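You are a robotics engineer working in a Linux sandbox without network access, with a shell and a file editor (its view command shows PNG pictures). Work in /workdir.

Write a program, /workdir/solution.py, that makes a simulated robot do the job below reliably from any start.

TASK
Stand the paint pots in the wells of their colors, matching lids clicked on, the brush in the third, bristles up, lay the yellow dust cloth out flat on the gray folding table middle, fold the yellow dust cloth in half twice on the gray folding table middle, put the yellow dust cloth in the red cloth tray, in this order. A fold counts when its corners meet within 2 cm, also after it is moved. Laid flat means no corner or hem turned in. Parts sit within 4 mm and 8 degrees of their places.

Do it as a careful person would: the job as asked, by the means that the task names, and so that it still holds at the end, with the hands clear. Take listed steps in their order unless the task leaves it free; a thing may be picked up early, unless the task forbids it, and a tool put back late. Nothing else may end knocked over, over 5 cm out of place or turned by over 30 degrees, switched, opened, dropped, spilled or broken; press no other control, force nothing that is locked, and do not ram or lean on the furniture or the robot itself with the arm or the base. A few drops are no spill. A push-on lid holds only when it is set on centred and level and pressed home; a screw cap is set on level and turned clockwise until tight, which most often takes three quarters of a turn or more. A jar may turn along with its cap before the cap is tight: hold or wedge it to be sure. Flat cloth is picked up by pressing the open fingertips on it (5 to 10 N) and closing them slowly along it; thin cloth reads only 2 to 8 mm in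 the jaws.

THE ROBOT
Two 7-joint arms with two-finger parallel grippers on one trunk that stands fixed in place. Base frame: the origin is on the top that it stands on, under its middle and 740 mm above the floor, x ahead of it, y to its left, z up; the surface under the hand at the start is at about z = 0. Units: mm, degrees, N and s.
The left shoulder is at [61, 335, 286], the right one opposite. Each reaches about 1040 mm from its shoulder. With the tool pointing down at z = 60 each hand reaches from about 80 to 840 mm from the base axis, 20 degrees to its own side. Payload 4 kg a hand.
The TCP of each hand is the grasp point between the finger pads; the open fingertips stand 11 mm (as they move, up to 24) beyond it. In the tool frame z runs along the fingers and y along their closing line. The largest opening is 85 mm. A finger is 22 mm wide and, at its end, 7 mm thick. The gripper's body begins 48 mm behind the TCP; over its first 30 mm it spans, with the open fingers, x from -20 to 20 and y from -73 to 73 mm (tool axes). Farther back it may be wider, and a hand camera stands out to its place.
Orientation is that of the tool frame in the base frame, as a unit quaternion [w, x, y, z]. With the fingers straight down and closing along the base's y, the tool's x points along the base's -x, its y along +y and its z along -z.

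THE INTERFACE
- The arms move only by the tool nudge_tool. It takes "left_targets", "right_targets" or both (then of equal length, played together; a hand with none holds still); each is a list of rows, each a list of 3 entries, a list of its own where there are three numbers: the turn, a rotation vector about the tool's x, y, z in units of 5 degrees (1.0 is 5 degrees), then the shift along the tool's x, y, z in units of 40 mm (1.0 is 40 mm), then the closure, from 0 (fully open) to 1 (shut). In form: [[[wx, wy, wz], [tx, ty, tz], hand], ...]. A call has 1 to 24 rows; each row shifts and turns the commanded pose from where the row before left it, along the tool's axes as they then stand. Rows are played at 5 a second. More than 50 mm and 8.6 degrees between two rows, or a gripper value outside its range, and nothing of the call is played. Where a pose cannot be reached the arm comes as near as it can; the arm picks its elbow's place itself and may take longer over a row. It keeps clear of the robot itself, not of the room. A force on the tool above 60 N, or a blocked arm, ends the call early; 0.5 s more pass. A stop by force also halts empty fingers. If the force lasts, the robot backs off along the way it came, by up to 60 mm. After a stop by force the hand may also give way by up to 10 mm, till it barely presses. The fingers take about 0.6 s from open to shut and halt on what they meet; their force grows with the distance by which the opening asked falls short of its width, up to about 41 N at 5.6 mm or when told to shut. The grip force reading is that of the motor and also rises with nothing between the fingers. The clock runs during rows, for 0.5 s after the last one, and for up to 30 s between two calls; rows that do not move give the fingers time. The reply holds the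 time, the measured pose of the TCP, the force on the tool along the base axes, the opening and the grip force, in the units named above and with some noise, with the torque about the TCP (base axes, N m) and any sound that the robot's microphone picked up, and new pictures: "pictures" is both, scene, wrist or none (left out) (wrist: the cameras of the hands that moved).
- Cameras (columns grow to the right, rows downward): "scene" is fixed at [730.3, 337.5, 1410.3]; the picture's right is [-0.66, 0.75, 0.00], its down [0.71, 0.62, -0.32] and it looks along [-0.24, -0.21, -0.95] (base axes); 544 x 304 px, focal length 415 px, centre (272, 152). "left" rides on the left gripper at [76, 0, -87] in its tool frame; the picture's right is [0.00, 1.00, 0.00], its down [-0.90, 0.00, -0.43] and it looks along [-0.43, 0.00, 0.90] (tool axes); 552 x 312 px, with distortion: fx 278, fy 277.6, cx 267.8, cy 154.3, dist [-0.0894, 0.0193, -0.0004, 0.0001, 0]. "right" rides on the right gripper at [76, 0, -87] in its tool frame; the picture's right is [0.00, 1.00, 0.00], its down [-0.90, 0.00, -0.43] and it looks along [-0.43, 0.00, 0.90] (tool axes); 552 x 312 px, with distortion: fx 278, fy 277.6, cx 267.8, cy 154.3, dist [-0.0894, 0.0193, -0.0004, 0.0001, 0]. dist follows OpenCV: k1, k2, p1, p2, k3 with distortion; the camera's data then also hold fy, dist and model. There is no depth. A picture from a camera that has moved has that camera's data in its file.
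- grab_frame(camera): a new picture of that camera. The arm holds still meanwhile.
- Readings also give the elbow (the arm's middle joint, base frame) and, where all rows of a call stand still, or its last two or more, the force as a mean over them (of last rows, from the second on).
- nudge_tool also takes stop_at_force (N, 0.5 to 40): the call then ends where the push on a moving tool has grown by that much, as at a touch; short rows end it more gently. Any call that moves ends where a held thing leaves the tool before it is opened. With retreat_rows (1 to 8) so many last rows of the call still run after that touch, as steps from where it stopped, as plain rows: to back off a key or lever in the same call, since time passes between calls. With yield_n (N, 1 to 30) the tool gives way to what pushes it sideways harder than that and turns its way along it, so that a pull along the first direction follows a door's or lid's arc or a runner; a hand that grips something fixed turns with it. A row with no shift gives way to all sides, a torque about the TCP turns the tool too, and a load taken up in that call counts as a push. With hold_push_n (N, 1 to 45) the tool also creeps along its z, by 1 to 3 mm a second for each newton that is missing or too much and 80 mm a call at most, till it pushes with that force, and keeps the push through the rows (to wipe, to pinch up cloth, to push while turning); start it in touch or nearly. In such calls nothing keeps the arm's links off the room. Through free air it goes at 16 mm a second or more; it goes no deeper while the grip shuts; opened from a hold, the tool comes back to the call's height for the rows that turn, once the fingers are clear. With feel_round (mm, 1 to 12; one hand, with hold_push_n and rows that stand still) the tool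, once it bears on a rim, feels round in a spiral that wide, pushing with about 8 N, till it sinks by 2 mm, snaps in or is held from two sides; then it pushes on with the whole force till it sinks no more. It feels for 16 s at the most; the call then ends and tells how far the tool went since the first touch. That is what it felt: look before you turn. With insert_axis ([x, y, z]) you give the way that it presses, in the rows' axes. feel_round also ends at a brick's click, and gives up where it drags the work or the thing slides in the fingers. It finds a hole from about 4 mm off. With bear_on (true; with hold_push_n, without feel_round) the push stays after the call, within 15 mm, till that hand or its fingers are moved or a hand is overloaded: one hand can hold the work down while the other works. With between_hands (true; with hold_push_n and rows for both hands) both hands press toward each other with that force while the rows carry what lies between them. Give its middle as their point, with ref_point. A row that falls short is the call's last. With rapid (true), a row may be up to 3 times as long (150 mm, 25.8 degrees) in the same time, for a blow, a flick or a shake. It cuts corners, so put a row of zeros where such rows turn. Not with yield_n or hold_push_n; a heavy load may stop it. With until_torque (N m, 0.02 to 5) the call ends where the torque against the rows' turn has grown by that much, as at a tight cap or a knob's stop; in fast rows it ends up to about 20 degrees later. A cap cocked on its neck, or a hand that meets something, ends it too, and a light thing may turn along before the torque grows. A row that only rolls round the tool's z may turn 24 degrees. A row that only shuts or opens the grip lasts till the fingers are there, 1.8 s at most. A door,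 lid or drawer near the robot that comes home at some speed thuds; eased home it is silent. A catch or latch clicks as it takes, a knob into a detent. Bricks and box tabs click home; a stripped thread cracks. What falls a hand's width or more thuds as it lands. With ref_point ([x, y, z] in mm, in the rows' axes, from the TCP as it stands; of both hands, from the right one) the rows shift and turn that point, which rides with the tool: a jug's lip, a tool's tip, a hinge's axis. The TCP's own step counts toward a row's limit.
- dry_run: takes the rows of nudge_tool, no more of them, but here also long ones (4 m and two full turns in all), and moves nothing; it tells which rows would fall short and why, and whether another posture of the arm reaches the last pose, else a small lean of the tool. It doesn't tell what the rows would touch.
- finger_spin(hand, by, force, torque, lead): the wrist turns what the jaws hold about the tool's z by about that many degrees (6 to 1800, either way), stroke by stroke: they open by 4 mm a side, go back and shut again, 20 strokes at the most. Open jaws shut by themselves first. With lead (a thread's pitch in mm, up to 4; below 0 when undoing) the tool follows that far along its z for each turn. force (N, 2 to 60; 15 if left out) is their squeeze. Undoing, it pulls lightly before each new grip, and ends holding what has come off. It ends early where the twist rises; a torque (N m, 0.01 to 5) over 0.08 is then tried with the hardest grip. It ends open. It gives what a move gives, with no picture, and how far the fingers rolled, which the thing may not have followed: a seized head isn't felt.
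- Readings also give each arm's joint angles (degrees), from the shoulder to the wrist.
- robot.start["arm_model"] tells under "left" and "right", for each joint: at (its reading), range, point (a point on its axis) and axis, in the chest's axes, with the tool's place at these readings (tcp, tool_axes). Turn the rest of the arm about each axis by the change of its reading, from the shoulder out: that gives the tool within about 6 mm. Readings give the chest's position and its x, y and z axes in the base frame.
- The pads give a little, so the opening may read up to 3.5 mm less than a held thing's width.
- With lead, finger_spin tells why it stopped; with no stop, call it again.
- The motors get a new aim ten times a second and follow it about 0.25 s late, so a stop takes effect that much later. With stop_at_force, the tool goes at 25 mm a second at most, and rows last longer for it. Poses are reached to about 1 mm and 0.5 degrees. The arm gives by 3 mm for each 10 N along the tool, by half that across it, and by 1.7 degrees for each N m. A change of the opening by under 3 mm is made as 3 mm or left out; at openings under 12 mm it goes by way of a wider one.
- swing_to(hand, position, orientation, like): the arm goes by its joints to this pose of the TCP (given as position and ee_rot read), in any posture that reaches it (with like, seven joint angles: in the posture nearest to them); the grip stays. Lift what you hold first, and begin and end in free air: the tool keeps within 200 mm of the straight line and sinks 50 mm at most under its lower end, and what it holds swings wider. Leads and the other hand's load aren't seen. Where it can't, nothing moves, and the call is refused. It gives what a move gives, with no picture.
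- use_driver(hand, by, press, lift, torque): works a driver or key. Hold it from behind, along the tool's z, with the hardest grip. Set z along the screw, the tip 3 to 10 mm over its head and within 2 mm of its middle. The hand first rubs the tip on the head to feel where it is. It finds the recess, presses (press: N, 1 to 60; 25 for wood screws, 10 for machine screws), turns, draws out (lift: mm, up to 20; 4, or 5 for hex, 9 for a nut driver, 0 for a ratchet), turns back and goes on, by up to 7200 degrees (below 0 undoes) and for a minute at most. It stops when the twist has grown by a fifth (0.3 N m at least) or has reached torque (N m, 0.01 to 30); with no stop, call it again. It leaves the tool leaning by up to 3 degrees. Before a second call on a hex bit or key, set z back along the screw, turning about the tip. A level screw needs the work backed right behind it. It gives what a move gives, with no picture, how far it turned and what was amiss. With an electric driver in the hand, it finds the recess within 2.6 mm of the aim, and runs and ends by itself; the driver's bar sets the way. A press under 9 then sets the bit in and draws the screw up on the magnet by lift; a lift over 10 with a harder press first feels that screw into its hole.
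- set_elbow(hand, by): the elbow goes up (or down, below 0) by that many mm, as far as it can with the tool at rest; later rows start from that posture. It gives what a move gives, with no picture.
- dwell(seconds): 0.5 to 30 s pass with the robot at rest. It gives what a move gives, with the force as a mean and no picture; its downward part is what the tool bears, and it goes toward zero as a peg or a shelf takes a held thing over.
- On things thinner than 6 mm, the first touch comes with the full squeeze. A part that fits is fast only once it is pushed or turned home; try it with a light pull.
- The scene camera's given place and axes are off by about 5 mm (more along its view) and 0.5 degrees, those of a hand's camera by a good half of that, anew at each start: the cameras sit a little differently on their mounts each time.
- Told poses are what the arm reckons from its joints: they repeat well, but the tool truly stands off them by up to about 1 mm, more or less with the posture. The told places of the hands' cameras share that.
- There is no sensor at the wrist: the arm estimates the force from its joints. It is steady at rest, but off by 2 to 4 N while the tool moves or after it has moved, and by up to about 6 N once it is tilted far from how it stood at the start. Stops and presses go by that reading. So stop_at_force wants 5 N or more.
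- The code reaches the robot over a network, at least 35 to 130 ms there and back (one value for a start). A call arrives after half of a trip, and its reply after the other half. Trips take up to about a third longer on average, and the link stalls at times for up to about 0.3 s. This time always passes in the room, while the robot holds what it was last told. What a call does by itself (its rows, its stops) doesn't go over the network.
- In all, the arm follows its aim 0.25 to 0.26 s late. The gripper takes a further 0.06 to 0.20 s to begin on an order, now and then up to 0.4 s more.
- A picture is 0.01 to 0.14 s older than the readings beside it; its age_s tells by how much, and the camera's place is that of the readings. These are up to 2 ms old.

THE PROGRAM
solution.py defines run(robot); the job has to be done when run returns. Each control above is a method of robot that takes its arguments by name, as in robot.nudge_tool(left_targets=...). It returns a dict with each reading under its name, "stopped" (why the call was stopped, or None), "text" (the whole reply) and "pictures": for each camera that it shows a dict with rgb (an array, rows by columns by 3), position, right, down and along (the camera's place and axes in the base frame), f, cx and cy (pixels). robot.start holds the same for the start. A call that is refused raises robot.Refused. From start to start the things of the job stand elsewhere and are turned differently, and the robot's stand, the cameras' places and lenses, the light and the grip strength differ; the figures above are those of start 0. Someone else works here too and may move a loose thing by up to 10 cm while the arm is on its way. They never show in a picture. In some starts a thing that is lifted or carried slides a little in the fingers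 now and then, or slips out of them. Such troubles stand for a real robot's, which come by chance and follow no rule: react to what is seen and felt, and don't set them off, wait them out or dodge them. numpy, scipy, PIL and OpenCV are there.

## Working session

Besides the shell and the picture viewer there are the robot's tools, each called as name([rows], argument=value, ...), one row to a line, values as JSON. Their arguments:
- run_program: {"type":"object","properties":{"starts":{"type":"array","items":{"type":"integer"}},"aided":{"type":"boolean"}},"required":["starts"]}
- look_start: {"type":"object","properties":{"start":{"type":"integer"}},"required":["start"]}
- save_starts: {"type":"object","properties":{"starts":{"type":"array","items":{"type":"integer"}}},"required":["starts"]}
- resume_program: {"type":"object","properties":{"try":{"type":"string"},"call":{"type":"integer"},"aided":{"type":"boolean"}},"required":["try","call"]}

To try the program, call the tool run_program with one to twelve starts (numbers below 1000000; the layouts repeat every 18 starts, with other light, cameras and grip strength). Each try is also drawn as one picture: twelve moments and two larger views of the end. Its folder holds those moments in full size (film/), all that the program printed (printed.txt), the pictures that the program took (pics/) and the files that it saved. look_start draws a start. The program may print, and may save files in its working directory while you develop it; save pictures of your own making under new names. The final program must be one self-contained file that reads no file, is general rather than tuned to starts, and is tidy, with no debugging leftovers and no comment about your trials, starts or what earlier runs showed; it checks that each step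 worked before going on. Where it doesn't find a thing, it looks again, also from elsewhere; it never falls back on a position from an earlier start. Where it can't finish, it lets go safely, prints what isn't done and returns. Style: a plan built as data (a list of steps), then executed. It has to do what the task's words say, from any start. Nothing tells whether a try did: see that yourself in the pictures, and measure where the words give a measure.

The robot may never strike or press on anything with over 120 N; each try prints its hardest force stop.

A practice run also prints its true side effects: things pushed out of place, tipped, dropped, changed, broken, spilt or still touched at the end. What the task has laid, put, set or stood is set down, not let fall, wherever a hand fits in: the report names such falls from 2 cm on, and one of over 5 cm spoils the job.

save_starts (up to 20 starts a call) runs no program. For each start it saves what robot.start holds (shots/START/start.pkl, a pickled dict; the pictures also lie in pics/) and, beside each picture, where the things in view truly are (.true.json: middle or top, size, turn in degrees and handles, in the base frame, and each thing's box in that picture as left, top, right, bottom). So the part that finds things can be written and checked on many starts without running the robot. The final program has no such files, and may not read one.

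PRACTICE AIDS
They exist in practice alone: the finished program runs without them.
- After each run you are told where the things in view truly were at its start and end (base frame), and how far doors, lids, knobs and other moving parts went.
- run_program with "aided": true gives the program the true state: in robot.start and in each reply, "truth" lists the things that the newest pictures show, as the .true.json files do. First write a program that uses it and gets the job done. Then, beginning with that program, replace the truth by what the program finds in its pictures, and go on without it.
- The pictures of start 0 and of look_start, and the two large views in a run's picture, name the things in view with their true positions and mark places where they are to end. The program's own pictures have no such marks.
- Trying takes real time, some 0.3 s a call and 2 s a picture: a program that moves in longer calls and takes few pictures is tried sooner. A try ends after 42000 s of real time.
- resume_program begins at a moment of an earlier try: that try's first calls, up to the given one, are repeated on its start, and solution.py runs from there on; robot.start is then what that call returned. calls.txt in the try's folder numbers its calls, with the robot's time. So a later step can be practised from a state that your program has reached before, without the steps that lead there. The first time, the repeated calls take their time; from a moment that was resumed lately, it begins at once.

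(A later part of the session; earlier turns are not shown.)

```bash
cd /workdir && wc -l src/*.py && ls runs | tail -30
```

```text
   263 src/a_core.py
   372 src/b_plan.py
   183 src/c_sight.py
   280 src/d_things.py
    58 src/dev.py
    69 src/dev2.py
   376 src/e_parts.py
   151 src/f_sheet.py
   384 src/g_cloth.py
   304 src/h_work.py
    63 src/i_main.py
    94 src/x1.py
   126 src/x10.py
    83 src/x11.py
     9 src/x12.py
     4 src/x13.py
    77 src/x2.py
   127 src/x3.py
    85 src/x4.py
   135 src/x5.py
   183 src/x6.py
    17 src/x7.py
     5 src/x8.py
   127 src/x9.py
  3575 total
024_start35
024_start37
024_start38
024_start45
024_start46
024_start48
025_start54
025_start57
025_start58
025_start61
025_start62
025_start65
025_start67
025_start69
025_start70
025_start77
025_start78
025_start81
026_start55
026_start56
026_start68
026_start71
026_start72
026_start73
026_start74
026_start75
026_start76
026_start79
026_start80
026_start88
```

```bash
cd /workdir && cat src/h_work.py
```

```text
# ---------------------------------------------------------------- the steps with the cloth
# A folded cloth's outline is kept in one order. Folded once: an open corner, the two ends of the crease, the other open
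# corner. Folded twice: the second crease's open end, the cloth's centre, the first crease's ends, the corners that meet.

HALF, QUARTER = np.array([274.0, 167.0]), np.array([168.0, 139.0])


def ordered(quad, like):
    """The corners of a four-sided figure in the order of those of a like one."""
    orders = [np.roll(quad[::step], shift, 0) for step in (1, -1) for shift in range(4)]
    return min(orders, key=lambda order: ((order - order.mean(0) - like + like.mean(0)) ** 2).sum())


class ClothWork:
    """Spreading, folding and stowing the cloth; each step ends with a look at what it has done."""
    QUARTER_LIMITS = (12, 12, 10, 10)
    SECOND_LEAN = (-12, -24, -34, -38, -38, -38, -38)
    OVERHANG, FACE_LEAN, TRAY_LEAN = 34.0, 70.0, 25.0

    def __init__(self, scene):
        self.scene, self.body, self.handler = scene, scene.body, ClothHandler(scene)
        self.near, self.corners, self.first_fold = None, None, None
        self.loose = None                                   # where the top layer of a folded cloth can be taken, and the way in
        self.awkward = []                                   # where the cloth has lain flat but could not be folded
        self.misses, self.creased = 0, False
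        self.random = np.random.default_rng(0)

    def see(self, height, corners=None, z=2.0):
        """The cloth from above, whole if it can be had; it is sought all over the table if need be."""
        body, scene, yaw = self.body, self.scene, 0.0
        if corners is not None:
            self.near, yaw = corners.mean(0), np.clip(wrap(box_round(corners)[1] + 90, 180), -60, 60)
        if rows_between(body.right.aim, body.rest_pose(body.right)) > 0.5:
            body.travel({body.right: body.rest_pose(body.right)})
        spots, sheet = [spot[0] for spot in SURVEY + FURTHER], None
        for attempt in range(len(spots)):
            view = scene.look(self.near, height, yaw, ahead=0.17 * height)
            try:
                sheet = Sheet(view, self.near, z=z)
            except Trouble:
                self.near, height = np.array(spots[attempt], float), 500
                continue
            self.near = sheet.centre
            if sheet.whole or attempt >= 3:
                return sheet
            height, yaw = min(height + 50, 560), (yaw, 30, -30)[attempt]
        raise Trouble("the cloth was not found")

    # ------------------------------------------------------------ spreading

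    @staticmethod
    def corner_grip(corner, side):
        """The pinch near a corner that closes along its first or its second side."""
        along, turn = corner.sides[side], (1, -1)[side]
        angle = np.clip((corner.sides[1] - corner.sides[0]) % 360, 30, 90)
        depth = 30 + 12 / math.tan(math.radians(angle))
        return Grip(corner.xy + heading(along) * depth + heading(along + 90 * turn) * 12, along, 40, 15, slant=45 * turn)

    def edge_hold(self, grips, span, body):
        """The hold by two points of the cloth's edge. The wider they are apart, the less hangs below them."""
        length = min(np.prod(CLOTH) / (span + 29), CLOTH[0] + 10)
        return Lay(grips, span, length - 49, 30, max(span + 27, CLOTH[1] - 30), body, nearest=230,
                   lean=(Lay.LEAN / 2, Lay.LEAN, Lay.LEAN, Lay.LEAN, -2.5, -2.5), strict=6,
                   then=lambda flight: [self.first_hold(flight.shape, 6.0)],
                   after=lambda flight: 15 * sum(abs(ordered(quad, flight.shape) - flight.shape).max() < 50 for quad in self.awkward))

    def corner_holds(self, sheet, luck):
        """Ways to hang the cloth by a hem or by one corner, each with its promise, the most promising first."""
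        holds = []
        for (worth, a, b, length), sides in itertools.product(sheet.hems(), ((1, 0), (0, 0), (1, 1))):
            grips, askew = [self.corner_grip(a, sides[0]), self.corner_grip(b, sides[1])], sides != (1, 0)
            holds.append((worth * 0.45 ** askew, self.edge_hold(grips, length - 29 - 18 * askew, bearing(b.xy - a.xy) + 90)))
        for corner, side in itertools.product(sheet.corners()[:6], (0, 1)):
            grip = self.corner_grip(corner, side)
            holds.append((0.005 + 0.03 * corner.trust,
                          Lay([grip], 0, math.hypot(*CLOTH) - 45, 30, 200, grip.heading + grip.slant, stray=3, nearest=280)))
        return sorted(((worth * self.random.uniform(luck, 1), hold) for worth, hold in holds), key=lambda pair: -pair[0])

    def spread(self, sheet, luck):
        """Lifts the cloth and lays it down anew; gives its corners as they are meant to lie, or None."""
        handler, least, flight = self.handler, math.inf, None
        for worth, hold in self.corner_holds(sheet, luck):
            doubt = -25 * math.log(worth + 1e-9)
            if doubt + 8 > least:
                break
            option = handler.plan(hold)
            if option and doubt + option.cost < least:
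                least, flight = doubt + option.cost, option
        if not flight:
            raise Trouble("no corner of the cloth can be reached")
        return self.lay(flight, 9)

    def lay(self, flight, force):
        if self.handler.pinch(flight, force).min() < 1.6:
            return self.handler.put_back(flight, flight.hold.grips[0].opening + 2)
        self.loose = None
        self.handler.glide(flight)
        self.handler.set_down(flight)
        return flight.shape

    def unfold(self, attempt):
        """Opens a fold that is not true. A small, light pinch takes the top layer alone."""
        place, inward = self.loose
        grip = Grip(place + inward * (31, 46, 38)[attempt % 3], bearing(inward), 35 + 3 * attempt, slant=0.0)
        flight = self.handler.plan(Lay([grip], 0, 340, 40, 200, grip.heading, stray=3, nearest=280))
        return flight and self.lay(flight, 7 + attempt)

    def smooth_corners(self, corners):
        """Presses down each corner, as one that stands up would be turned in by a fold."""
        for corner, before, after in zip(corners, np.roll(corners, 1, 0), np.roll(corners, -1, 0)):
            outward = unit(unit(corner - before) + unit(corner - after))
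            self.handler.pat([corner - outward * 16], outward, sweep=28)

    def lay_flat(self):
        scene, shape = self.scene, None
        scene.heap = []
        self.near = scene.middle + (40, -30) if self.near is None else self.near
        scene.tray.find(scene.look(scene.tray.xy, 400, -20, ahead=60))
        for attempt in range(14):
            sheet = self.see(480, shape)
            limits = (18, 14, 9, 9) if self.creased else (5.5, 10, 7.5, 7.5) if attempt < 4 else (8, 12, 8, 8)
            placed = self.handler.outside(sheet.quad()) < 0.3
            if placed and sheet.fits(CLOTH, *np.add(limits, (1.5, 1.5, 0, 12))):
                self.smooth_corners(sheet.quad())
                sheet = self.see(480, sheet.quad())
            if placed and sheet.fits(CLOTH, *limits):
                self.first_fold = self.handler.plan(self.first_hold(sheet.quad()))
                if self.first_fold and self.first_fold.cost < FORBIDDEN / 2:
                    return
                self.awkward.append(sheet.quad())
            if self.loose and sheet.folded and attempt < 3:
                shape = self.unfold(attempt)
            else:
                shape = self.spread(sheet, 1.0 if attempt < 2 and (shape is not None or not attempt) else 0.3)
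        raise Trouble("the cloth does not come to lie flat")

    # ------------------------------------------------------------ folding

    @staticmethod
    def middle_hold(a, b, length, insets, opening=54.0, **how):
        """The hold by the two ends of a line across the middle of a cloth of this length."""
        line = unit(b - a)
        grips = [Grip(xy, bearing(line) + 90, opening, upright=7) for xy in (a + line * insets[0], b - line * insets[1])]
        return Hold(grips, apart(a, b) - sum(insets) - 2, (length - opening) / 2, opening / 2 - 4, apart(a, b), **how)

    def first_hold(self, corners, wider=None):
        """The hold by the middles of the long sides.

        A hem is a little wider for having been pulled taut. It had better come on top, since it then goes the longer way
        round the second fold. If it is not measured, the hem between the first two corners is so much wider."""
        def second_holds(flight):
            half = flight.shape[[3, 0, 1, 2]]
            return [self.second_hold(spun(half - half.mean(0), turn) + half.mean(0) - (abs(turn) * 1.5, 0)) for turn in (0, -5, 5)]

        crosswise = apart(corners[1], corners[2]) > apart(corners[0], corners[1])
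        corners = np.roll(corners, -int(crosswise), 0)
        wider = apart(corners[0], corners[3]) - apart(corners[1], corners[2]) if wider is None else wider * crosswise
        inset = (14, 17, 12)[self.misses % 3]
        return self.middle_hold(corners[:2].mean(0), corners[2:].mean(0), CLOTH[0], (inset, inset), lean=(-15, -34, -38),
                                rear=unit(corners[0] - corners[1]) * np.clip(wider, -8, 8), then=second_holds)

    def second_hold(self, half):
        """The hold by the middles of the open side and of the crease."""
        def turn_to_edge(flight):
            corners = self.landed_quarter(flight)
            return (wrap(120 - bearing(corners[3] - corners[1])) / 110) ** 2

        return self.middle_hold(half[[0, 3]].mean(0), half[1:3].mean(0), CLOTH[1], (16, 14), FULL_OPEN,
                                lean=self.SECOND_LEAN, after=turn_to_edge)

    @staticmethod
    def landed_quarter(flight):
        open_end = flight.part(-1)[0][0]
        first = apart(open_end, flight.shape[0]) < apart(open_end, flight.shape[1])
        return flight.shape[[0, 1, 2, 3] if first else [1, 0, 3, 2]]

    def wings(self, flight):
        """What each hand's camera sees of the pinched cloth: for either side, how far it reaches mostly, and at the most."""
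        return np.array([wings(self.scene.shoot(hand), hand) for hand in flight.keys])

    def fold_once(self):
        flight = self.first_fold
        held, reaches = self.handler.pinch(flight, 9), self.wings(flight)[:, :, 1]
        if held.min() < 1.9 or np.any(abs(reaches[:, 0] - reaches[:, 1]) > 16):
            self.misses += 1
            self.handler.put_back(flight, 80)
            raise Trouble("the middles of the cloth's sides could not be taken")
        self.handler.glide(flight)
        self.handler.let_go(flight)
        self.check_half(flight.shape[[3, 0, 1, 2]], 16)

    def check_half(self, corners, limit):
        """Looks at the cloth that is folded once: a layer that stands out makes it too long, or spoils its outline."""
        sheet = self.see(360, corners)
        self.corners = corners = ordered(sheet.quad(), corners)
        self.loose = corners[[0, 3]].mean(0), unit(corners[1] + corners[2] - corners[0] - corners[3])
        skew = abs(apart(*corners[:2]) - apart(*corners[2:]))
        if skew > limit - 1.5 or apart(corners[0], corners[3]) > HALF[0] + limit or not sheet.fits(HALF, limit + 4, 12, limit, limit):
            raise Trouble("the first fold is not true")

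    def press_side(self, a, b, height):
        """Presses the folded cloth's side between these two corners flat."""
        line = unit(b - a)
        outward = across(line) * np.sign(across(line) @ (a - self.corners.mean(0)))
        self.handler.pat(np.linspace(a + line * 13, b - line * 13, round(apart(a, b) / 28)) - outward * 7, outward, height)

    def press_crease(self):
        self.press_side(*self.corners[1:3], 2.0)
        self.creased = True
        self.check_half(self.corners, 8)

    def take_both_layers(self):
        """Pinches the cloth that is folded once. Both layers are held if neither stays behind on the table."""
        for _ in range(3):
            flight = self.handler.plan(self.second_hold(self.corners))
            if not flight:
                break
            held, reaches = self.handler.pinch(flight, 14), self.wings(flight)
            mostly, most = reaches[:, :, 0], reaches[:, :, 1]
            if held.min() > 3 and held.max() < 9.5 and not (np.any(abs(np.diff(mostly)) > 12) or np.any(most - mostly > 10)):
                return flight
            self.handler.put_back(flight, FULL_OPEN)
            self.check_half(self.corners, 10)
        raise Trouble("both layers of the cloth could not be taken")

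    def fold_again(self):
        flight = self.take_both_layers()
        self.handler.glide(flight)
        self.handler.let_go(flight)
        self.check_quarter(self.landed_quarter(flight), 8)
        self.press_side(*self.corners[:2], 5.0)
        self.check_quarter(self.corners, 0)

    def check_quarter(self, corners, slack):
        sheet = self.see(260, corners, 3)
        self.corners = corners = ordered(sheet.quad(), corners)
        self.loose = corners[0] + unit(corners[3] - corners[0]) * 45, unit(corners[1] - corners[0])
        if not sheet.fits(QUARTER, *np.add(self.QUARTER_LIMITS, slack)):
            raise Trouble("the second fold is not true")

    # ------------------------------------------------------------ into the tray

    def slide_to_edge(self):
        """Slides the folded cloth till the corners that meet stand out over the table's left edge."""
        edge, shape = self.scene.middle[1] + HALF_TABLE[1], self.corners - self.corners[3]
        shape = spun(shape, 120 - bearing(-shape[1]))
        for short in (14, 0, 0, 0):
            goal = shape + (400, edge + self.OVERHANG - short)
            self.handler.drag(self.corners, goal)
            quad = ordered(self.see(260, goal, 3).quad(), goal)
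            self.corners = spun(shape - shape[1], bearing(quad[0] - quad[1] + quad[3] - quad[2])
                                - bearing(shape[0] - shape[1] + shape[3] - shape[2])) + quad[1]
            if abs(self.corners[3, 1] - edge - self.OVERHANG) < 4:
                return
        raise Trouble("the cloth did not come to the table's edge")

    def tray_flight(self):
        """The hand's keys from the grip on the corners that meet, over the table and down into the tray."""
        tray, corners, hand = self.scene.tray, self.corners, self.body.left
        outward = unit(corners[3] - corners[1])
        facing, edge = bearing(outward), self.scene.middle[1] + HALF_TABLE[1]
        grip = corners[3] - outward * (corners[3, 1] - edge - 11 * abs(outward[0]) - 4) / outward[1]
        drop, slant = apart(grip, corners[1]), wrap(facing - bearing(corners[3] - corners[2]))
        ways, costs = [], []
        for turn, side, hanging, landing in itertools.product(range(4), (-90, 90), (20, 32, 44), (self.TRAY_LEAN, 16)):
            yaw = tray.yaw + 90 * turn
            course = facing + wrap(yaw + slant - facing)
            ahead, slack = heading(course), (np.roll(tray.INSIDE, turn) - QUARTER) / 2
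            end = tray.xy + ahead * (drop - math.hypot(*QUARTER) / 2) \
                - spun((slack - np.minimum(20, slack)) * np.sign(heading(slant)), yaw)
            rise = ((0, 4, self.FACE_LEAN), (5, 50, self.FACE_LEAN - 15), (50, 160, 40), (110, drop + 125, 20))
            glide = ((drop + 26, drop + 125, hanging), (drop + 26, drop + 50, hanging), (drop - 6, drop + 2, hanging),
                     (drop / 2 - 16, drop / 2 + 4, (hanging + landing) / 2), (18, 38, landing), (0, 12, landing))
            ways.append([tip_pose(grip - outward * back, z, facing + side, -outward * lean) for back, z, lean in rise]
                        + [tip_pose(end - ahead * back, z, course + side, -ahead * lean) for back, z, lean in glide])
            costs.append(abs(hanging - 30) / 20 + (self.TRAY_LEAN - landing) / 2 + turn % 2)
        costs = self.body.rate({hand: np.array(ways)}) + costs
        if costs.min() >= FORBIDDEN:
            raise Trouble("no way into the tray")
        return np.array(ways[np.argmin(costs)]), outward

    def stow(self):
        body, hand, tray = self.body, self.body.left, self.scene.tray
        tray.find(self.scene.look(tray.xy, 400, -20, ahead=60))
        self.slide_to_edge()
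        keys, outward = self.tray_flight()
        beside = moved(keys[0], outward * 55, opening=70)
        body.travel({hand: moved(beside, dz=135)})
        body.play_out(Path(hand).to(beside).to(moved(keys[0], opening=70), speed=70).wait(1))
        body.play_out(Path(hand).grip(14, 4).grip(0).wait(2))
        if hand.opening < 2.5:
            body.play_out(Path(hand).grip(70, 3).to(beside, speed=70).up(135))
            raise Trouble("the fingers missed the folded cloth")
        body.play_out(Path(hand).through([keys[1:3]], 110).through([keys[3:5]], 190).through([keys[5:6]], 120).wait(5))
        body.play_out(Path(hand).through([keys[6:8]], 130).through([keys[8:]], 80).wait(1))
        axes, loose = axes_of(hand.aim), moved(hand.aim, opening=32)
        loose[:3] += axes[:, 1] * np.sign(axes[2, 1]) * 14
        body.play_out(Path(hand).to(loose, rows=3).wait(2))
        body.play_out(Path(hand).to(loose - np.r_[axes[:, 2] * 45, np.zeros(4)], speed=70).up(90))
        inside = rectangle(tray.xy, tray.yaw, *tray.INSIDE)
        if not self.see(280, inside, tray.FLOOR + 3).fits(QUARTER, 20, 20, 20, 20):
            raise Trouble("the cloth does not lie folded in the tray")
```

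```bash
cd /workdir && cat src/g_cloth.py
```

```text
# ---------------------------------------------------------------- handling the cloth
# Most moves with the cloth are of one kind: pinch it, let it hang, glide it onto the table and let go.
# Held by two corners it spreads out. Held by the ends of its middle line it falls in half, corner on corner.

MIDDLE_SIZE = 400.0
ROBOT_BLOCKS = [block((0, 0), (0, 0), 50, 60), block((0, 0), (42, 0), 32, 110),
                block((61, 335), (61, 335), 54, 300), block((61, -335), (61, -335), 54, 300)]


@dataclasses.dataclass
class Grip:
    """A place to pinch: the fingers close along the heading, give or take the play in degrees."""
    xy: np.ndarray
    heading: float
    opening: float
    play: float = 0.0
    height: float = 2.0
    upright: float = 12.0       # the lean that costs one
    slant: float = None         # at a corner: from the heading to the line that halves the corner


@dataclasses.dataclass
class Hold:
    """How the cloth hangs from its grips, and how it is to lie behind them when it has landed."""
    grips: list
    span: float                 # between the hands
    drop: float                 # from the fingertips down to the hem
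    lead: float                 # of the cloth ahead of the hands
    width: float
    body: float = None          # held by an edge or a corner: the heading from there into the cloth
    lean: tuple = (0.0,)        # of the fingers, in the last keys
    strict: float = 12.0        # the miss of that lean that costs one
    rear: tuple = (0.0, 0.0)    # toward the side that had better trail, as long as the cost of its leading
    stray: float = 25.0         # the cost of landing wholly outside the table's middle
    nearest: float = 0.0        # the least x that is sought for the middle of the landed cloth
    then: object = None         # from a flight to the holds that may come next, the likeliest first
    after: object = None        # from a flight to the further cost of how it leaves the cloth
    EXACT = 0                   # in so many last keys the lean has to be the wished one

    @property
    def length(self):
        return self.drop + self.lead

    @property
    def glide(self):
        """Rows of distance ahead and height of the fingertips that lay the cloth out behind them, hem first."""
        drop = self.drop
        return np.array([(0, drop + 18), (70, drop - 22), (drop / 2 + 58, drop / 2), (drop + 14, 32), (drop + 36, 18)])


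class Lay(Hold):
    """A hold by an edge. Its glide ends straight down, so that the held hem lands ahead, and with a stroke onward."""
    OVER, SLANT, PULL, LEAN, EXACT = 28.0, -4.0, 2.8, 28.0, 2

    @property
    def length(self):
        return self.drop + self.lead + 20

    @property
    def glide(self):
        drop, end = self.drop, self.drop + 32
        return np.vstack([super().glide[:3], (drop + 10, self.OVER + 16), (end, self.OVER),
                          (end + self.SLANT, 10), (end + self.SLANT, 5), (end + 35, 5)])


@dataclasses.dataclass
class Flight:
    """A planned move: each hand's grip and its keys from the pinch on, and how the cloth lands."""
    cost: float
    hold: Hold
    grips: dict
    keys: dict
    course: float
    shape: np.ndarray           # the landed cloth's corners, the two by the hands first

    def part(self, first, last=None):
        return [keys[first:last] for keys in self.keys.values()]


class ClothHandler:
    """Plans and makes single moves with the cloth."""

    def __init__(self, scene):
        self.scene, self.body = scene, scene.body

    # ------------------------------------------------------------ planning

    @staticmethod
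    def pinch_ways(hand, grip):
        """The ways down onto a grip, with their costs."""
        ways, costs = [], []
        for turn in (0.0, -grip.play, grip.play)[:3 if grip.play else 1]:
            for yaw in hand.yaws(grip.xy, grip.heading + 90 + turn):
                for lean in (0, -4, 4, -10, 10, -20, 20):
                    low = tip_pose(grip.xy + heading(yaw) * lean * 0.4, grip.height + abs(lean) * 0.17, yaw,
                                   heading(yaw) * lean, grip.opening)
                    ways.append([moved(low, dz=SAFE_HEIGHT), moved(low, dz=40), low])
                    costs.append((turn / 15) ** 2 + (lean / grip.upright) ** 2)
        return np.array(ways), np.array(costs)

    def pinches(self, grips, keep=3):
        """The cheapest ways to take the grips, no two alike in their wrists' turns: (cost, {hand: (grip, pose)})."""
        body, found = self.body, []
        for hands in itertools.permutations(body.hands):
            options = [self.pinch_ways(hand, grip) for hand, grip in zip(hands, grips)]
            options += [(np.array([[body.rest_pose(hands[1])] * 3]), 0.0)] * (2 - len(grips))
            trials = [Rehearsal(hand, ways, body.blocks(), steps=1) for hand, (ways, _) in zip(hands, options)]
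            costs = [trial.cost + extra for trial, (_, extra) in zip(trials, options)]
            picks = np.array(list(itertools.product(*[np.argsort(cost)[:10] for cost in costs])))
            gaps = gap_between(trials[0].balls[picks[:, 0]], COARSE_RADII, trials[1].balls[picks[:, 1]], COARSE_RADII)
            total = sum(cost[pick] for cost, pick in zip(costs, picks.T)) + 2 * tightest(gaps, 10, 45)
            seen = []
            for i in np.argsort(total):
                lows = np.array([trial.ways[pick, -1] for trial, pick in zip(trials, picks[i])])
                if total[i] < FORBIDDEN and all(abs(lows[:, 3] - other).max() > 90 for other in seen):
                    seen.append(lows[:, 3])
                    found.append((float(total[i]), dict(zip(hands, zip(grips, lows)))))
        return sorted(found, key=lambda option: option[0])[:keep]

    def ease(self, grips):
        """The cost of taking these grips."""
        return min([FORBIDDEN] + [cost for cost, _ in self.pinches(grips, 1)])

    def outside(self, corners):
        """The share of a rectangle that lies outside the table's middle."""
        u, v = (share.reshape(-1, 1) for share in np.meshgrid(*[np.linspace(0.03, 0.97, 12)] * 2))
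        points = corners[..., :1, :] + u * (corners[..., 1:2, :] - corners[..., :1, :]) \
            + v * (corners[..., 3:, :] - corners[..., :1, :])
        return np.clip((abs(points - self.scene.middle).max(-1) - MIDDLE_SIZE / 2) / 24 + 0.5, 0, 1).mean(-1)

    def room(self, points):
        """How far these places on the table are from the robot and from all that stands there."""
        tray = self.scene.tray
        beside = (abs(spun(points - tray.xy, -tray.yaw)) - (tray.LENGTH / 2, tray.WIDTH / 2)).max(-1)
        return np.minimum(plan_gap(points, np.array(ROBOT_BLOCKS + self.body.things())).min(-1), beside)

    def landings(self, hold):
        """Places to land the cloth on: rows of cost, the hands' last x and y, and their course; and the cloth's corners."""
        shifts = np.array([(x, y) for x in range(-40, 161, 20) for y in range(-120, 121, 30)], float)
        centres = np.maximum(self.scene.middle, (hold.nearest, -math.inf)) + shifts
        along, aside = np.linspace(20 - hold.glide[-1, 0], hold.lead + 6, 21), np.linspace(-0.5, 0.5, 17) * hold.width
        swept = np.array([*itertools.product(along, aside[::8]), *itertools.product(along[::10], aside)])
        rows, corners = [], []
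        for course in range(-180, 180, 15):
            ends = centres + heading(course) * (hold.length / 2 - hold.lead)
            shapes = centres[:, None] + rectangle((0, 0), course, hold.length, hold.width)
            cost = hold.stray * self.outside(shapes) + (shifts ** 2).sum(1) / 130 ** 2 \
                + 2 * squeeze(self.room(ends[:, None] + spun(swept, course)).min(1), 4, 25)
            best = np.argsort(cost)[[0, 1, 2, 4, 7, 11, 17, 25]]
            rows.append(np.c_[cost[best], ends[best], np.full(len(best), course)]), corners.append(shapes[best])
        rows, corners = np.vstack(rows), np.vstack(corners)
        return rows[rows[:, 0] < FORBIDDEN], corners[rows[:, 0] < FORBIDDEN]

    @staticmethod
    def ways(hold, taken, ends, courses):
        """For each landing, each hand's keys from the pinch to the end of the glide, and how far the cloth turns."""
        glide, places = hold.glide, np.array([grip.xy for grip, _ in taken.values()])
        centre = places.mean(0)
        line = bearing(places[0] - places[-1]) if len(places) == 2 else hold.body + 90
        if hold.body is None:
            turns = wrap(courses - line - 90, 180)
        else:
            ahead = line + 90 + 180 * (abs(wrap(line + 90 - hold.body)) < 90)
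            turns = wrap(courses - ahead)
        onward = np.array([heading(course) for course in courses])
        shares = np.r_[0, 0, 0.33, 0.67, [1] * (1 + len(glide))]
        ways = {}
        for (hand, (grip, low)), side in zip(taken.items(), (1, -1) if len(places) == 2 else (0,)):
            half = np.array([[heading(line + turn * share) * side for share in shares] for turn in turns])
            keys = np.zeros(half.shape[:2] + (7,))
            keys[:, :, :2] = centre + (ends - onward * glide[-1, 0] - centre)[:, None] * shares[:, None] + half * hold.span / 2
            keys[:, 5:, :2] += onward[:, None] * glide[:, :1]
            keys[:, 0, :2] = grip.xy
            keys[:, :, 2] = np.r_[max(min(110.0, hold.drop / 2), tip_of(low)[2]), [hold.drop + 45] * 4, glide[:, 1]]
            twist = 0.0
            if grip.slant is not None:
                twist = wrap(bearing(-heading(line) * side - heading(ahead)) - grip.heading - grip.slant)
            keys[:, :, 3] = low[3] + turns[:, None] * shares + twist * np.r_[0, 0.5, [1] * (3 + len(glide))]
            ways[hand] = keys
        wishes = onward[:, None] * np.r_[[0] * (len(shares) - len(hold.lean)), hold.lean][:, None]
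        leans = easy_leans({hand: keys[:, :, :3].reshape(-1, 3) for hand, keys in ways.items()}, wishes.reshape(-1, 2))
        for hand, (grip, low) in taken.items():
            keys = ways[hand]
            misses, last = leans[hand].reshape(wishes.shape) - wishes, len(shares) - hold.EXACT
            misses[:, last:] *= np.maximum(0, 1 - 6 / (np.linalg.norm(misses[:, last:], axis=2, keepdims=True) + 1e-9))
            keys[:, :, 4:6] = wishes + misses
            keys[:, 0, 4:6] = (keys[:, 0, 4:6] + low[4:6]) / 2
            ways[hand] = np.concatenate([np.tile(low, (len(turns), 1, 1)), by_tips(keys)], 1)
        return ways, turns

    def flights(self, hold):
        """The flights that can be made with a hold, the easiest first."""
        pinches = self.pinches(hold.grips)
        rows, shapes = self.landings(hold) if pinches else ((), ())
        flights = []
        for cost, taken in pinches if len(rows) else ():
            ways, turns = self.ways(hold, taken, rows[:, 1:3], rows[:, 3])
            total = cost + rows[:, 0] + (turns / 120) ** 2 \
                + np.maximum(0, np.array([heading(angle) for angle in rows[:, 3] - turns]) @ hold.rear)
            easy, onward = np.ones(len(rows), bool), np.array([heading(course) for course in rows[:, 3]])
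            for hand, keys in ways.items():
                leans = (keys[:, -len(hold.lean):, 4:6] * onward[:, None]).sum(2)
                total += (((leans - hold.lean) / hold.strict) ** 2).mean(1)
                if hold.EXACT:
                    total += 1.5 * np.maximum(leans[:, -1], 0) + np.linalg.norm(keys[:, -1, 4:6], axis=1) / 3
                azimuth = np.degrees(np.arctan2(*(keys[:, :, 1::-1] - hand.model.shoulder[1::-1]).transpose(2, 0, 1)))
                easy &= abs(keys[:, :, 3] - azimuth).max(1) < 185
            picks = np.flatnonzero(easy)[np.argsort(total[easy])[:48]]
            strains = self.body.rate({hand: keys[picks] for hand, keys in ways.items()}) if len(picks) else ()
            flights += [(Flight(total[i] + strain, hold, {hand: grip for hand, (grip, _) in taken.items()},
                                {hand: keys[i] for hand, keys in ways.items()}, rows[i, 3], shapes[i]), strain)
                        for i, strain in zip(picks, strains)]
        flights.sort(key=lambda pair: pair[0].cost)
        for flight, strain in flights[:3] if flights and flights[0][0].cost >= FORBIDDEN else ():
            eased, flight.keys = self.body.polish(flight.keys, np.r_[[0.02] * (len(hold.glide) + 4), 0.1, 0.3])
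            flight.cost += eased - strain
        return sorted((flight for flight, _ in flights if flight.cost < FORBIDDEN), key=lambda flight: flight.cost)

    def plan(self, hold):
        """The best flight for a hold, with a view to the move that is to follow it; or None."""
        tried = []
        for flight in self.flights(hold):
            if flight.cost >= min([FORBIDDEN] + [other.cost - 0.3 for other in tried]) or len(tried) == 16:
                break
            if all(abs(flight.shape - other.shape).max() > 45 for other in tried):
                flight.cost += hold.after(flight) if hold.after else 0
                if hold.then:
                    flight.cost += min(FORBIDDEN / 2, max(self.ease(following.grips) for following in hold.then(flight)))
                tried.append(flight)
        tried.sort(key=lambda flight: flight.cost)
        best = None
        for flight in tried[:5]:
            if best and best.cost < flight.cost + 1.5:
                break
            if hold.then and flight.cost < FORBIDDEN / 2:
                following = self.flights(hold.then(flight)[0])
                flight.cost += min(following[0].cost, FORBIDDEN / 4) * 0.7 if following else FORBIDDEN / 2
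            best = flight if not best or flight.cost < best.cost else best
        return best

    # ------------------------------------------------------------ moving

    def hover(self, lows):
        """Brings the fingertips just over these poses; a hand with none keeps out of the way."""
        body = self.body
        body.travel({hand: moved(lows[hand], dz=SAFE_HEIGHT) if hand in lows else body.rest_pose(hand) for hand in body.hands})
        body.play_out(Path(*lows).to(*[moved(low, dz=14) for low in lows.values()]))

    def press(self, hands, force):
        """Sets the hovering fingertips on the cloth."""
        self.body.play_out(Path(*hands).up(-13, rows=2))
        self.body.play(Path(*hands).wait(4), hold_push_n=force)

    def slide_jaws(self, hands, openings, force, stroke=(0.0, 0.0)):
        """Opens or closes the fingers step by step while their tips stay pressed on the cloth.

        The tips reach out as they close, and the hand makes room for that a row late, so that the push never drops."""
        path, step = Path(*hands), np.array(stroke) / len(openings)
        rises = 0.6 * np.diff(tip_reach(np.r_[hands[0].aim[6], openings]))
        for opening, rise in zip(openings, rises if rises.sum() < 0 else np.r_[0.3, rises]):
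            path.to(*[moved(p, step, rise, opening) for p in path.ends()])
        self.body.play(path.wait(2) if step.any() else path, hold_push_n=force)

    def rise_to(self, hands, height, speed):
        self.body.play_out(Path(*hands).to(*[moved(hand.aim, dz=height - tip_of(hand.aim)[2]) for hand in hands], speed=speed))

    def pinch(self, flight, force):
        """Pinches the cloth up and lifts it a little; gives the thickness in each of the hold's grips."""
        hands, opening = list(flight.keys), flight.hold.grips[0].opening
        self.hover({hand: keys[0] for hand, keys in flight.keys.items()})
        self.press(hands, force)
        self.slide_jaws(hands, [*np.linspace(opening, 14, max(2, round(opening / 16)))[1:], 0.0], force)
        self.rise_to(hands, 26, 60)
        return np.array([hand.opening for hand in hands])

    def put_back(self, flight, opening):
        """Undoes a pinch: the fingers draw the cloth flat again as they open."""
        hands = list(flight.keys)
        self.rise_to(hands, 4, 60)
        self.body.play(Path(*hands).wait(3), hold_push_n=7)
        self.slide_jaws(hands, np.linspace(14, opening, round(opening / 14)), 7)
        self.rise_to(hands, 35, 90)

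    def hang(self, flight):
        """Lifts the pinched cloth and draws the hands apart, a hem till it is taut. The rest of the flight keeps that span."""
        hands, wide = list(flight.keys), [keys[2] for keys in flight.keys.values()]
        slack = max(0.0, flight.hold.span - apart(flight.hold.grips[0].xy, flight.hold.grips[-1].xy))
        line = unit((tip_of(wide[0]) - tip_of(wide[-1]))[:2])

        def widened(by):
            return [moved(p, side * line * by / 2) for p, side in zip(wide, (1, -1))]

        def tension():
            return float((hands[-1].force - hands[0].force)[:2] @ line / 2)

        self.body.play_out(Path(*hands).through(flight.part(1, 2), 130).through([[p] for p in widened(-slack)], 190).wait(1))
        if len(hands) < 2:
            return
        gain = -min(slack, 16) * isinstance(flight.hold, Lay)
        if slack + gain > 8 and self.body.play(Path(*hands).to(*widened(gain), speed=14), stop_at_force=12):
            gain = apart(*[tip_of(hand.pose) for hand in hands]) - flight.hold.span - 8
        if isinstance(flight.hold, Lay):
            for gain in np.arange(gain, min(gain + 37, 21), 4):
                self.body.play_out(Path(*hands).to(*widened(gain)).wait(3))
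                if tension() > Lay.PULL:
                    break
            log('EV taut', round(flight.hold.span + gain), round(tension(), 1))
        first, second = flight.part(2)
        lines = (first - second)[:, :2] / np.linalg.norm((first - second)[:, :2], axis=1, keepdims=True)
        first[:, :2] += lines * gain / 2
        second[:, :2] -= lines * gain / 2

    def glide(self, flight):
        """Lets the pinched cloth hang, and lays it out behind the hands."""
        hands = list(flight.keys)
        self.hang(flight)
        self.body.play_out(Path(*hands).through(flight.part(2, 7), 190).wait(4))
        self.body.play_out(Path(*hands).through(flight.part(7, 9), 150).through(flight.part(9, 11), 90))

    def let_go(self, flight):
        """Lets go of a crease and draws the fingers off it."""
        path = Path(*flight.keys).grip(36, 2).wait(1)
        self.body.play_out(path.to(*[moved(p, heading(flight.course) * 40, 30) for p in path.ends()], speed=80).up(70))

    def set_down(self, flight):
        """Lands the held hem. The fingers open, pressed on it, as they stroke onward, and so draw the pinches flat."""
        hands, landed = list(flight.keys), [moved(keys[-2], dz=np.linalg.norm(keys[-2, 4:6]) * 0.17) for keys in flight.keys.values()]
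        self.body.play_out(Path(*hands).through(flight.part(-3, -2), 60).to(*landed, speed=60).wait(1))
        self.body.play(Path(*hands).wait(4), hold_push_n=9)
        self.slide_jaws(hands, np.linspace(12, 44, 5), 9, heading(flight.course) * np.diff(flight.hold.glide[-2:, 0]))
        self.body.play_out(Path(*hands).up(30, speed=90).up(70))

    def pat(self, spots, outward, height=2.0, sweep=0.0):
        """Presses the cloth flat with the shut fingertips, spot after spot. They sweep outward so far before they press."""
        body, options = self.body, []
        for hand in body.hands:
            ways, costs = [], []
            for yaw, lean, aside in itertools.product(hand.yaws(spots[0], bearing(outward) + 90), (0, -10, 10, -20, 20), (0, -5, 5)):
                lows = [tip_pose(spot, height + abs(aside) * 0.19, yaw, outward * lean + across(outward) * aside)
                        for spot in (spots[0], spots[-1])]
                first = moved(lows[0], -outward * sweep)
                ways.append([moved(first, dz=SAFE_HEIGHT), first, *lows, moved(lows[1], dz=SAFE_HEIGHT)])
                costs.append((lean / 14) ** 2 + (aside / 4) ** 2 + abs(yaw - hand.aim[3]) / 180)
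            costs = body.rate({hand: np.array(ways)}) + costs
            options.append((costs.min() + (hand is body.right), hand, ways[np.argmin(costs)]))
        cost, hand, way = min(options, key=lambda option: option[0])
        if cost >= FORBIDDEN:
            for part in np.array_split(spots, 2) if len(spots) > 2 else ():
                self.pat(part, outward, height, sweep)
            return
        body.travel({other: way[0] if other is hand else body.rest_pose(other) for other in body.hands})
        path = Path(hand)
        for low in np.linspace(way[2], way[3], len(spots)):
            first = moved(low, -outward * sweep)
            body.play_out(path.to(moved(first, dz=26)).through([[moved(first, dz=3), moved(low, dz=3)]], 60))
            body.play(Path(hand).wait(5), hold_push_n=14)
            path = Path(hand).to(moved(low, dz=26))
        body.play_out(path.up(100))

    def drag(self, corners, goal):
        """Slides a folded cloth, with the open fingertips pressed on its middle, till its corners lie at the goal."""
        hand, start, end = self.body.left, corners.mean(0), goal.mean(0)
        diagonal = bearing(corners[3] - corners[1])
        shares, ways, costs = np.linspace(0, 1, 7), [], []
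        least = wrap(bearing(goal[3] - goal[1]) - diagonal)
        for bow, late, yaw, lean, whole in itertools.product((0, 0.12, -0.1, -0.2), (0.0, 0.35), hand.yaws(start, diagonal, 45),
                                                             (0, -8, 8, -16, 16), (least, least + 360)[:1 + (least < -90)]):
            places = start + np.outer(shares, end - start) + np.outer(np.sin(np.pi * shares ** 0.7), across(end - start) * bow)
            turns = whole * np.clip((shares - late) / 0.6, 0, 1)
            room = self.room(np.array([place + spun(corners - start, turn) for place, turn in zip(places, turns)]))
            ways.append([pose(place, 7 + abs(lean) * 0.17, yaw + turn, heading(yaw + turn) * lean, 80) for place, turn in zip(places, turns)])
            costs.append(abs(bow) * 8 + abs(lean) / 4 + late + abs(whole) / 90 + abs(wrap(yaw - diagonal - 90, 180)) / 20
                         + 3 * np.minimum(squeeze(room[1:].min(), 0, 30), 20))
        ways = by_tips(ways)
        costs = self.body.rate({hand: ways}) + costs
        if costs.min() >= FORBIDDEN:
            raise Trouble("no way to slide the cloth")
        way = ways[np.argmin(costs)]
        self.hover({hand: way[0]})
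        self.press([hand], 9)
        self.body.play(Path(hand).through([way[1:] + np.eye(7)[2] * (hand.aim[2] - way[0, 2])], 90).wait(1), hold_push_n=9)
        self.body.play_out(Path(hand).up(30, speed=80).up(70))
```

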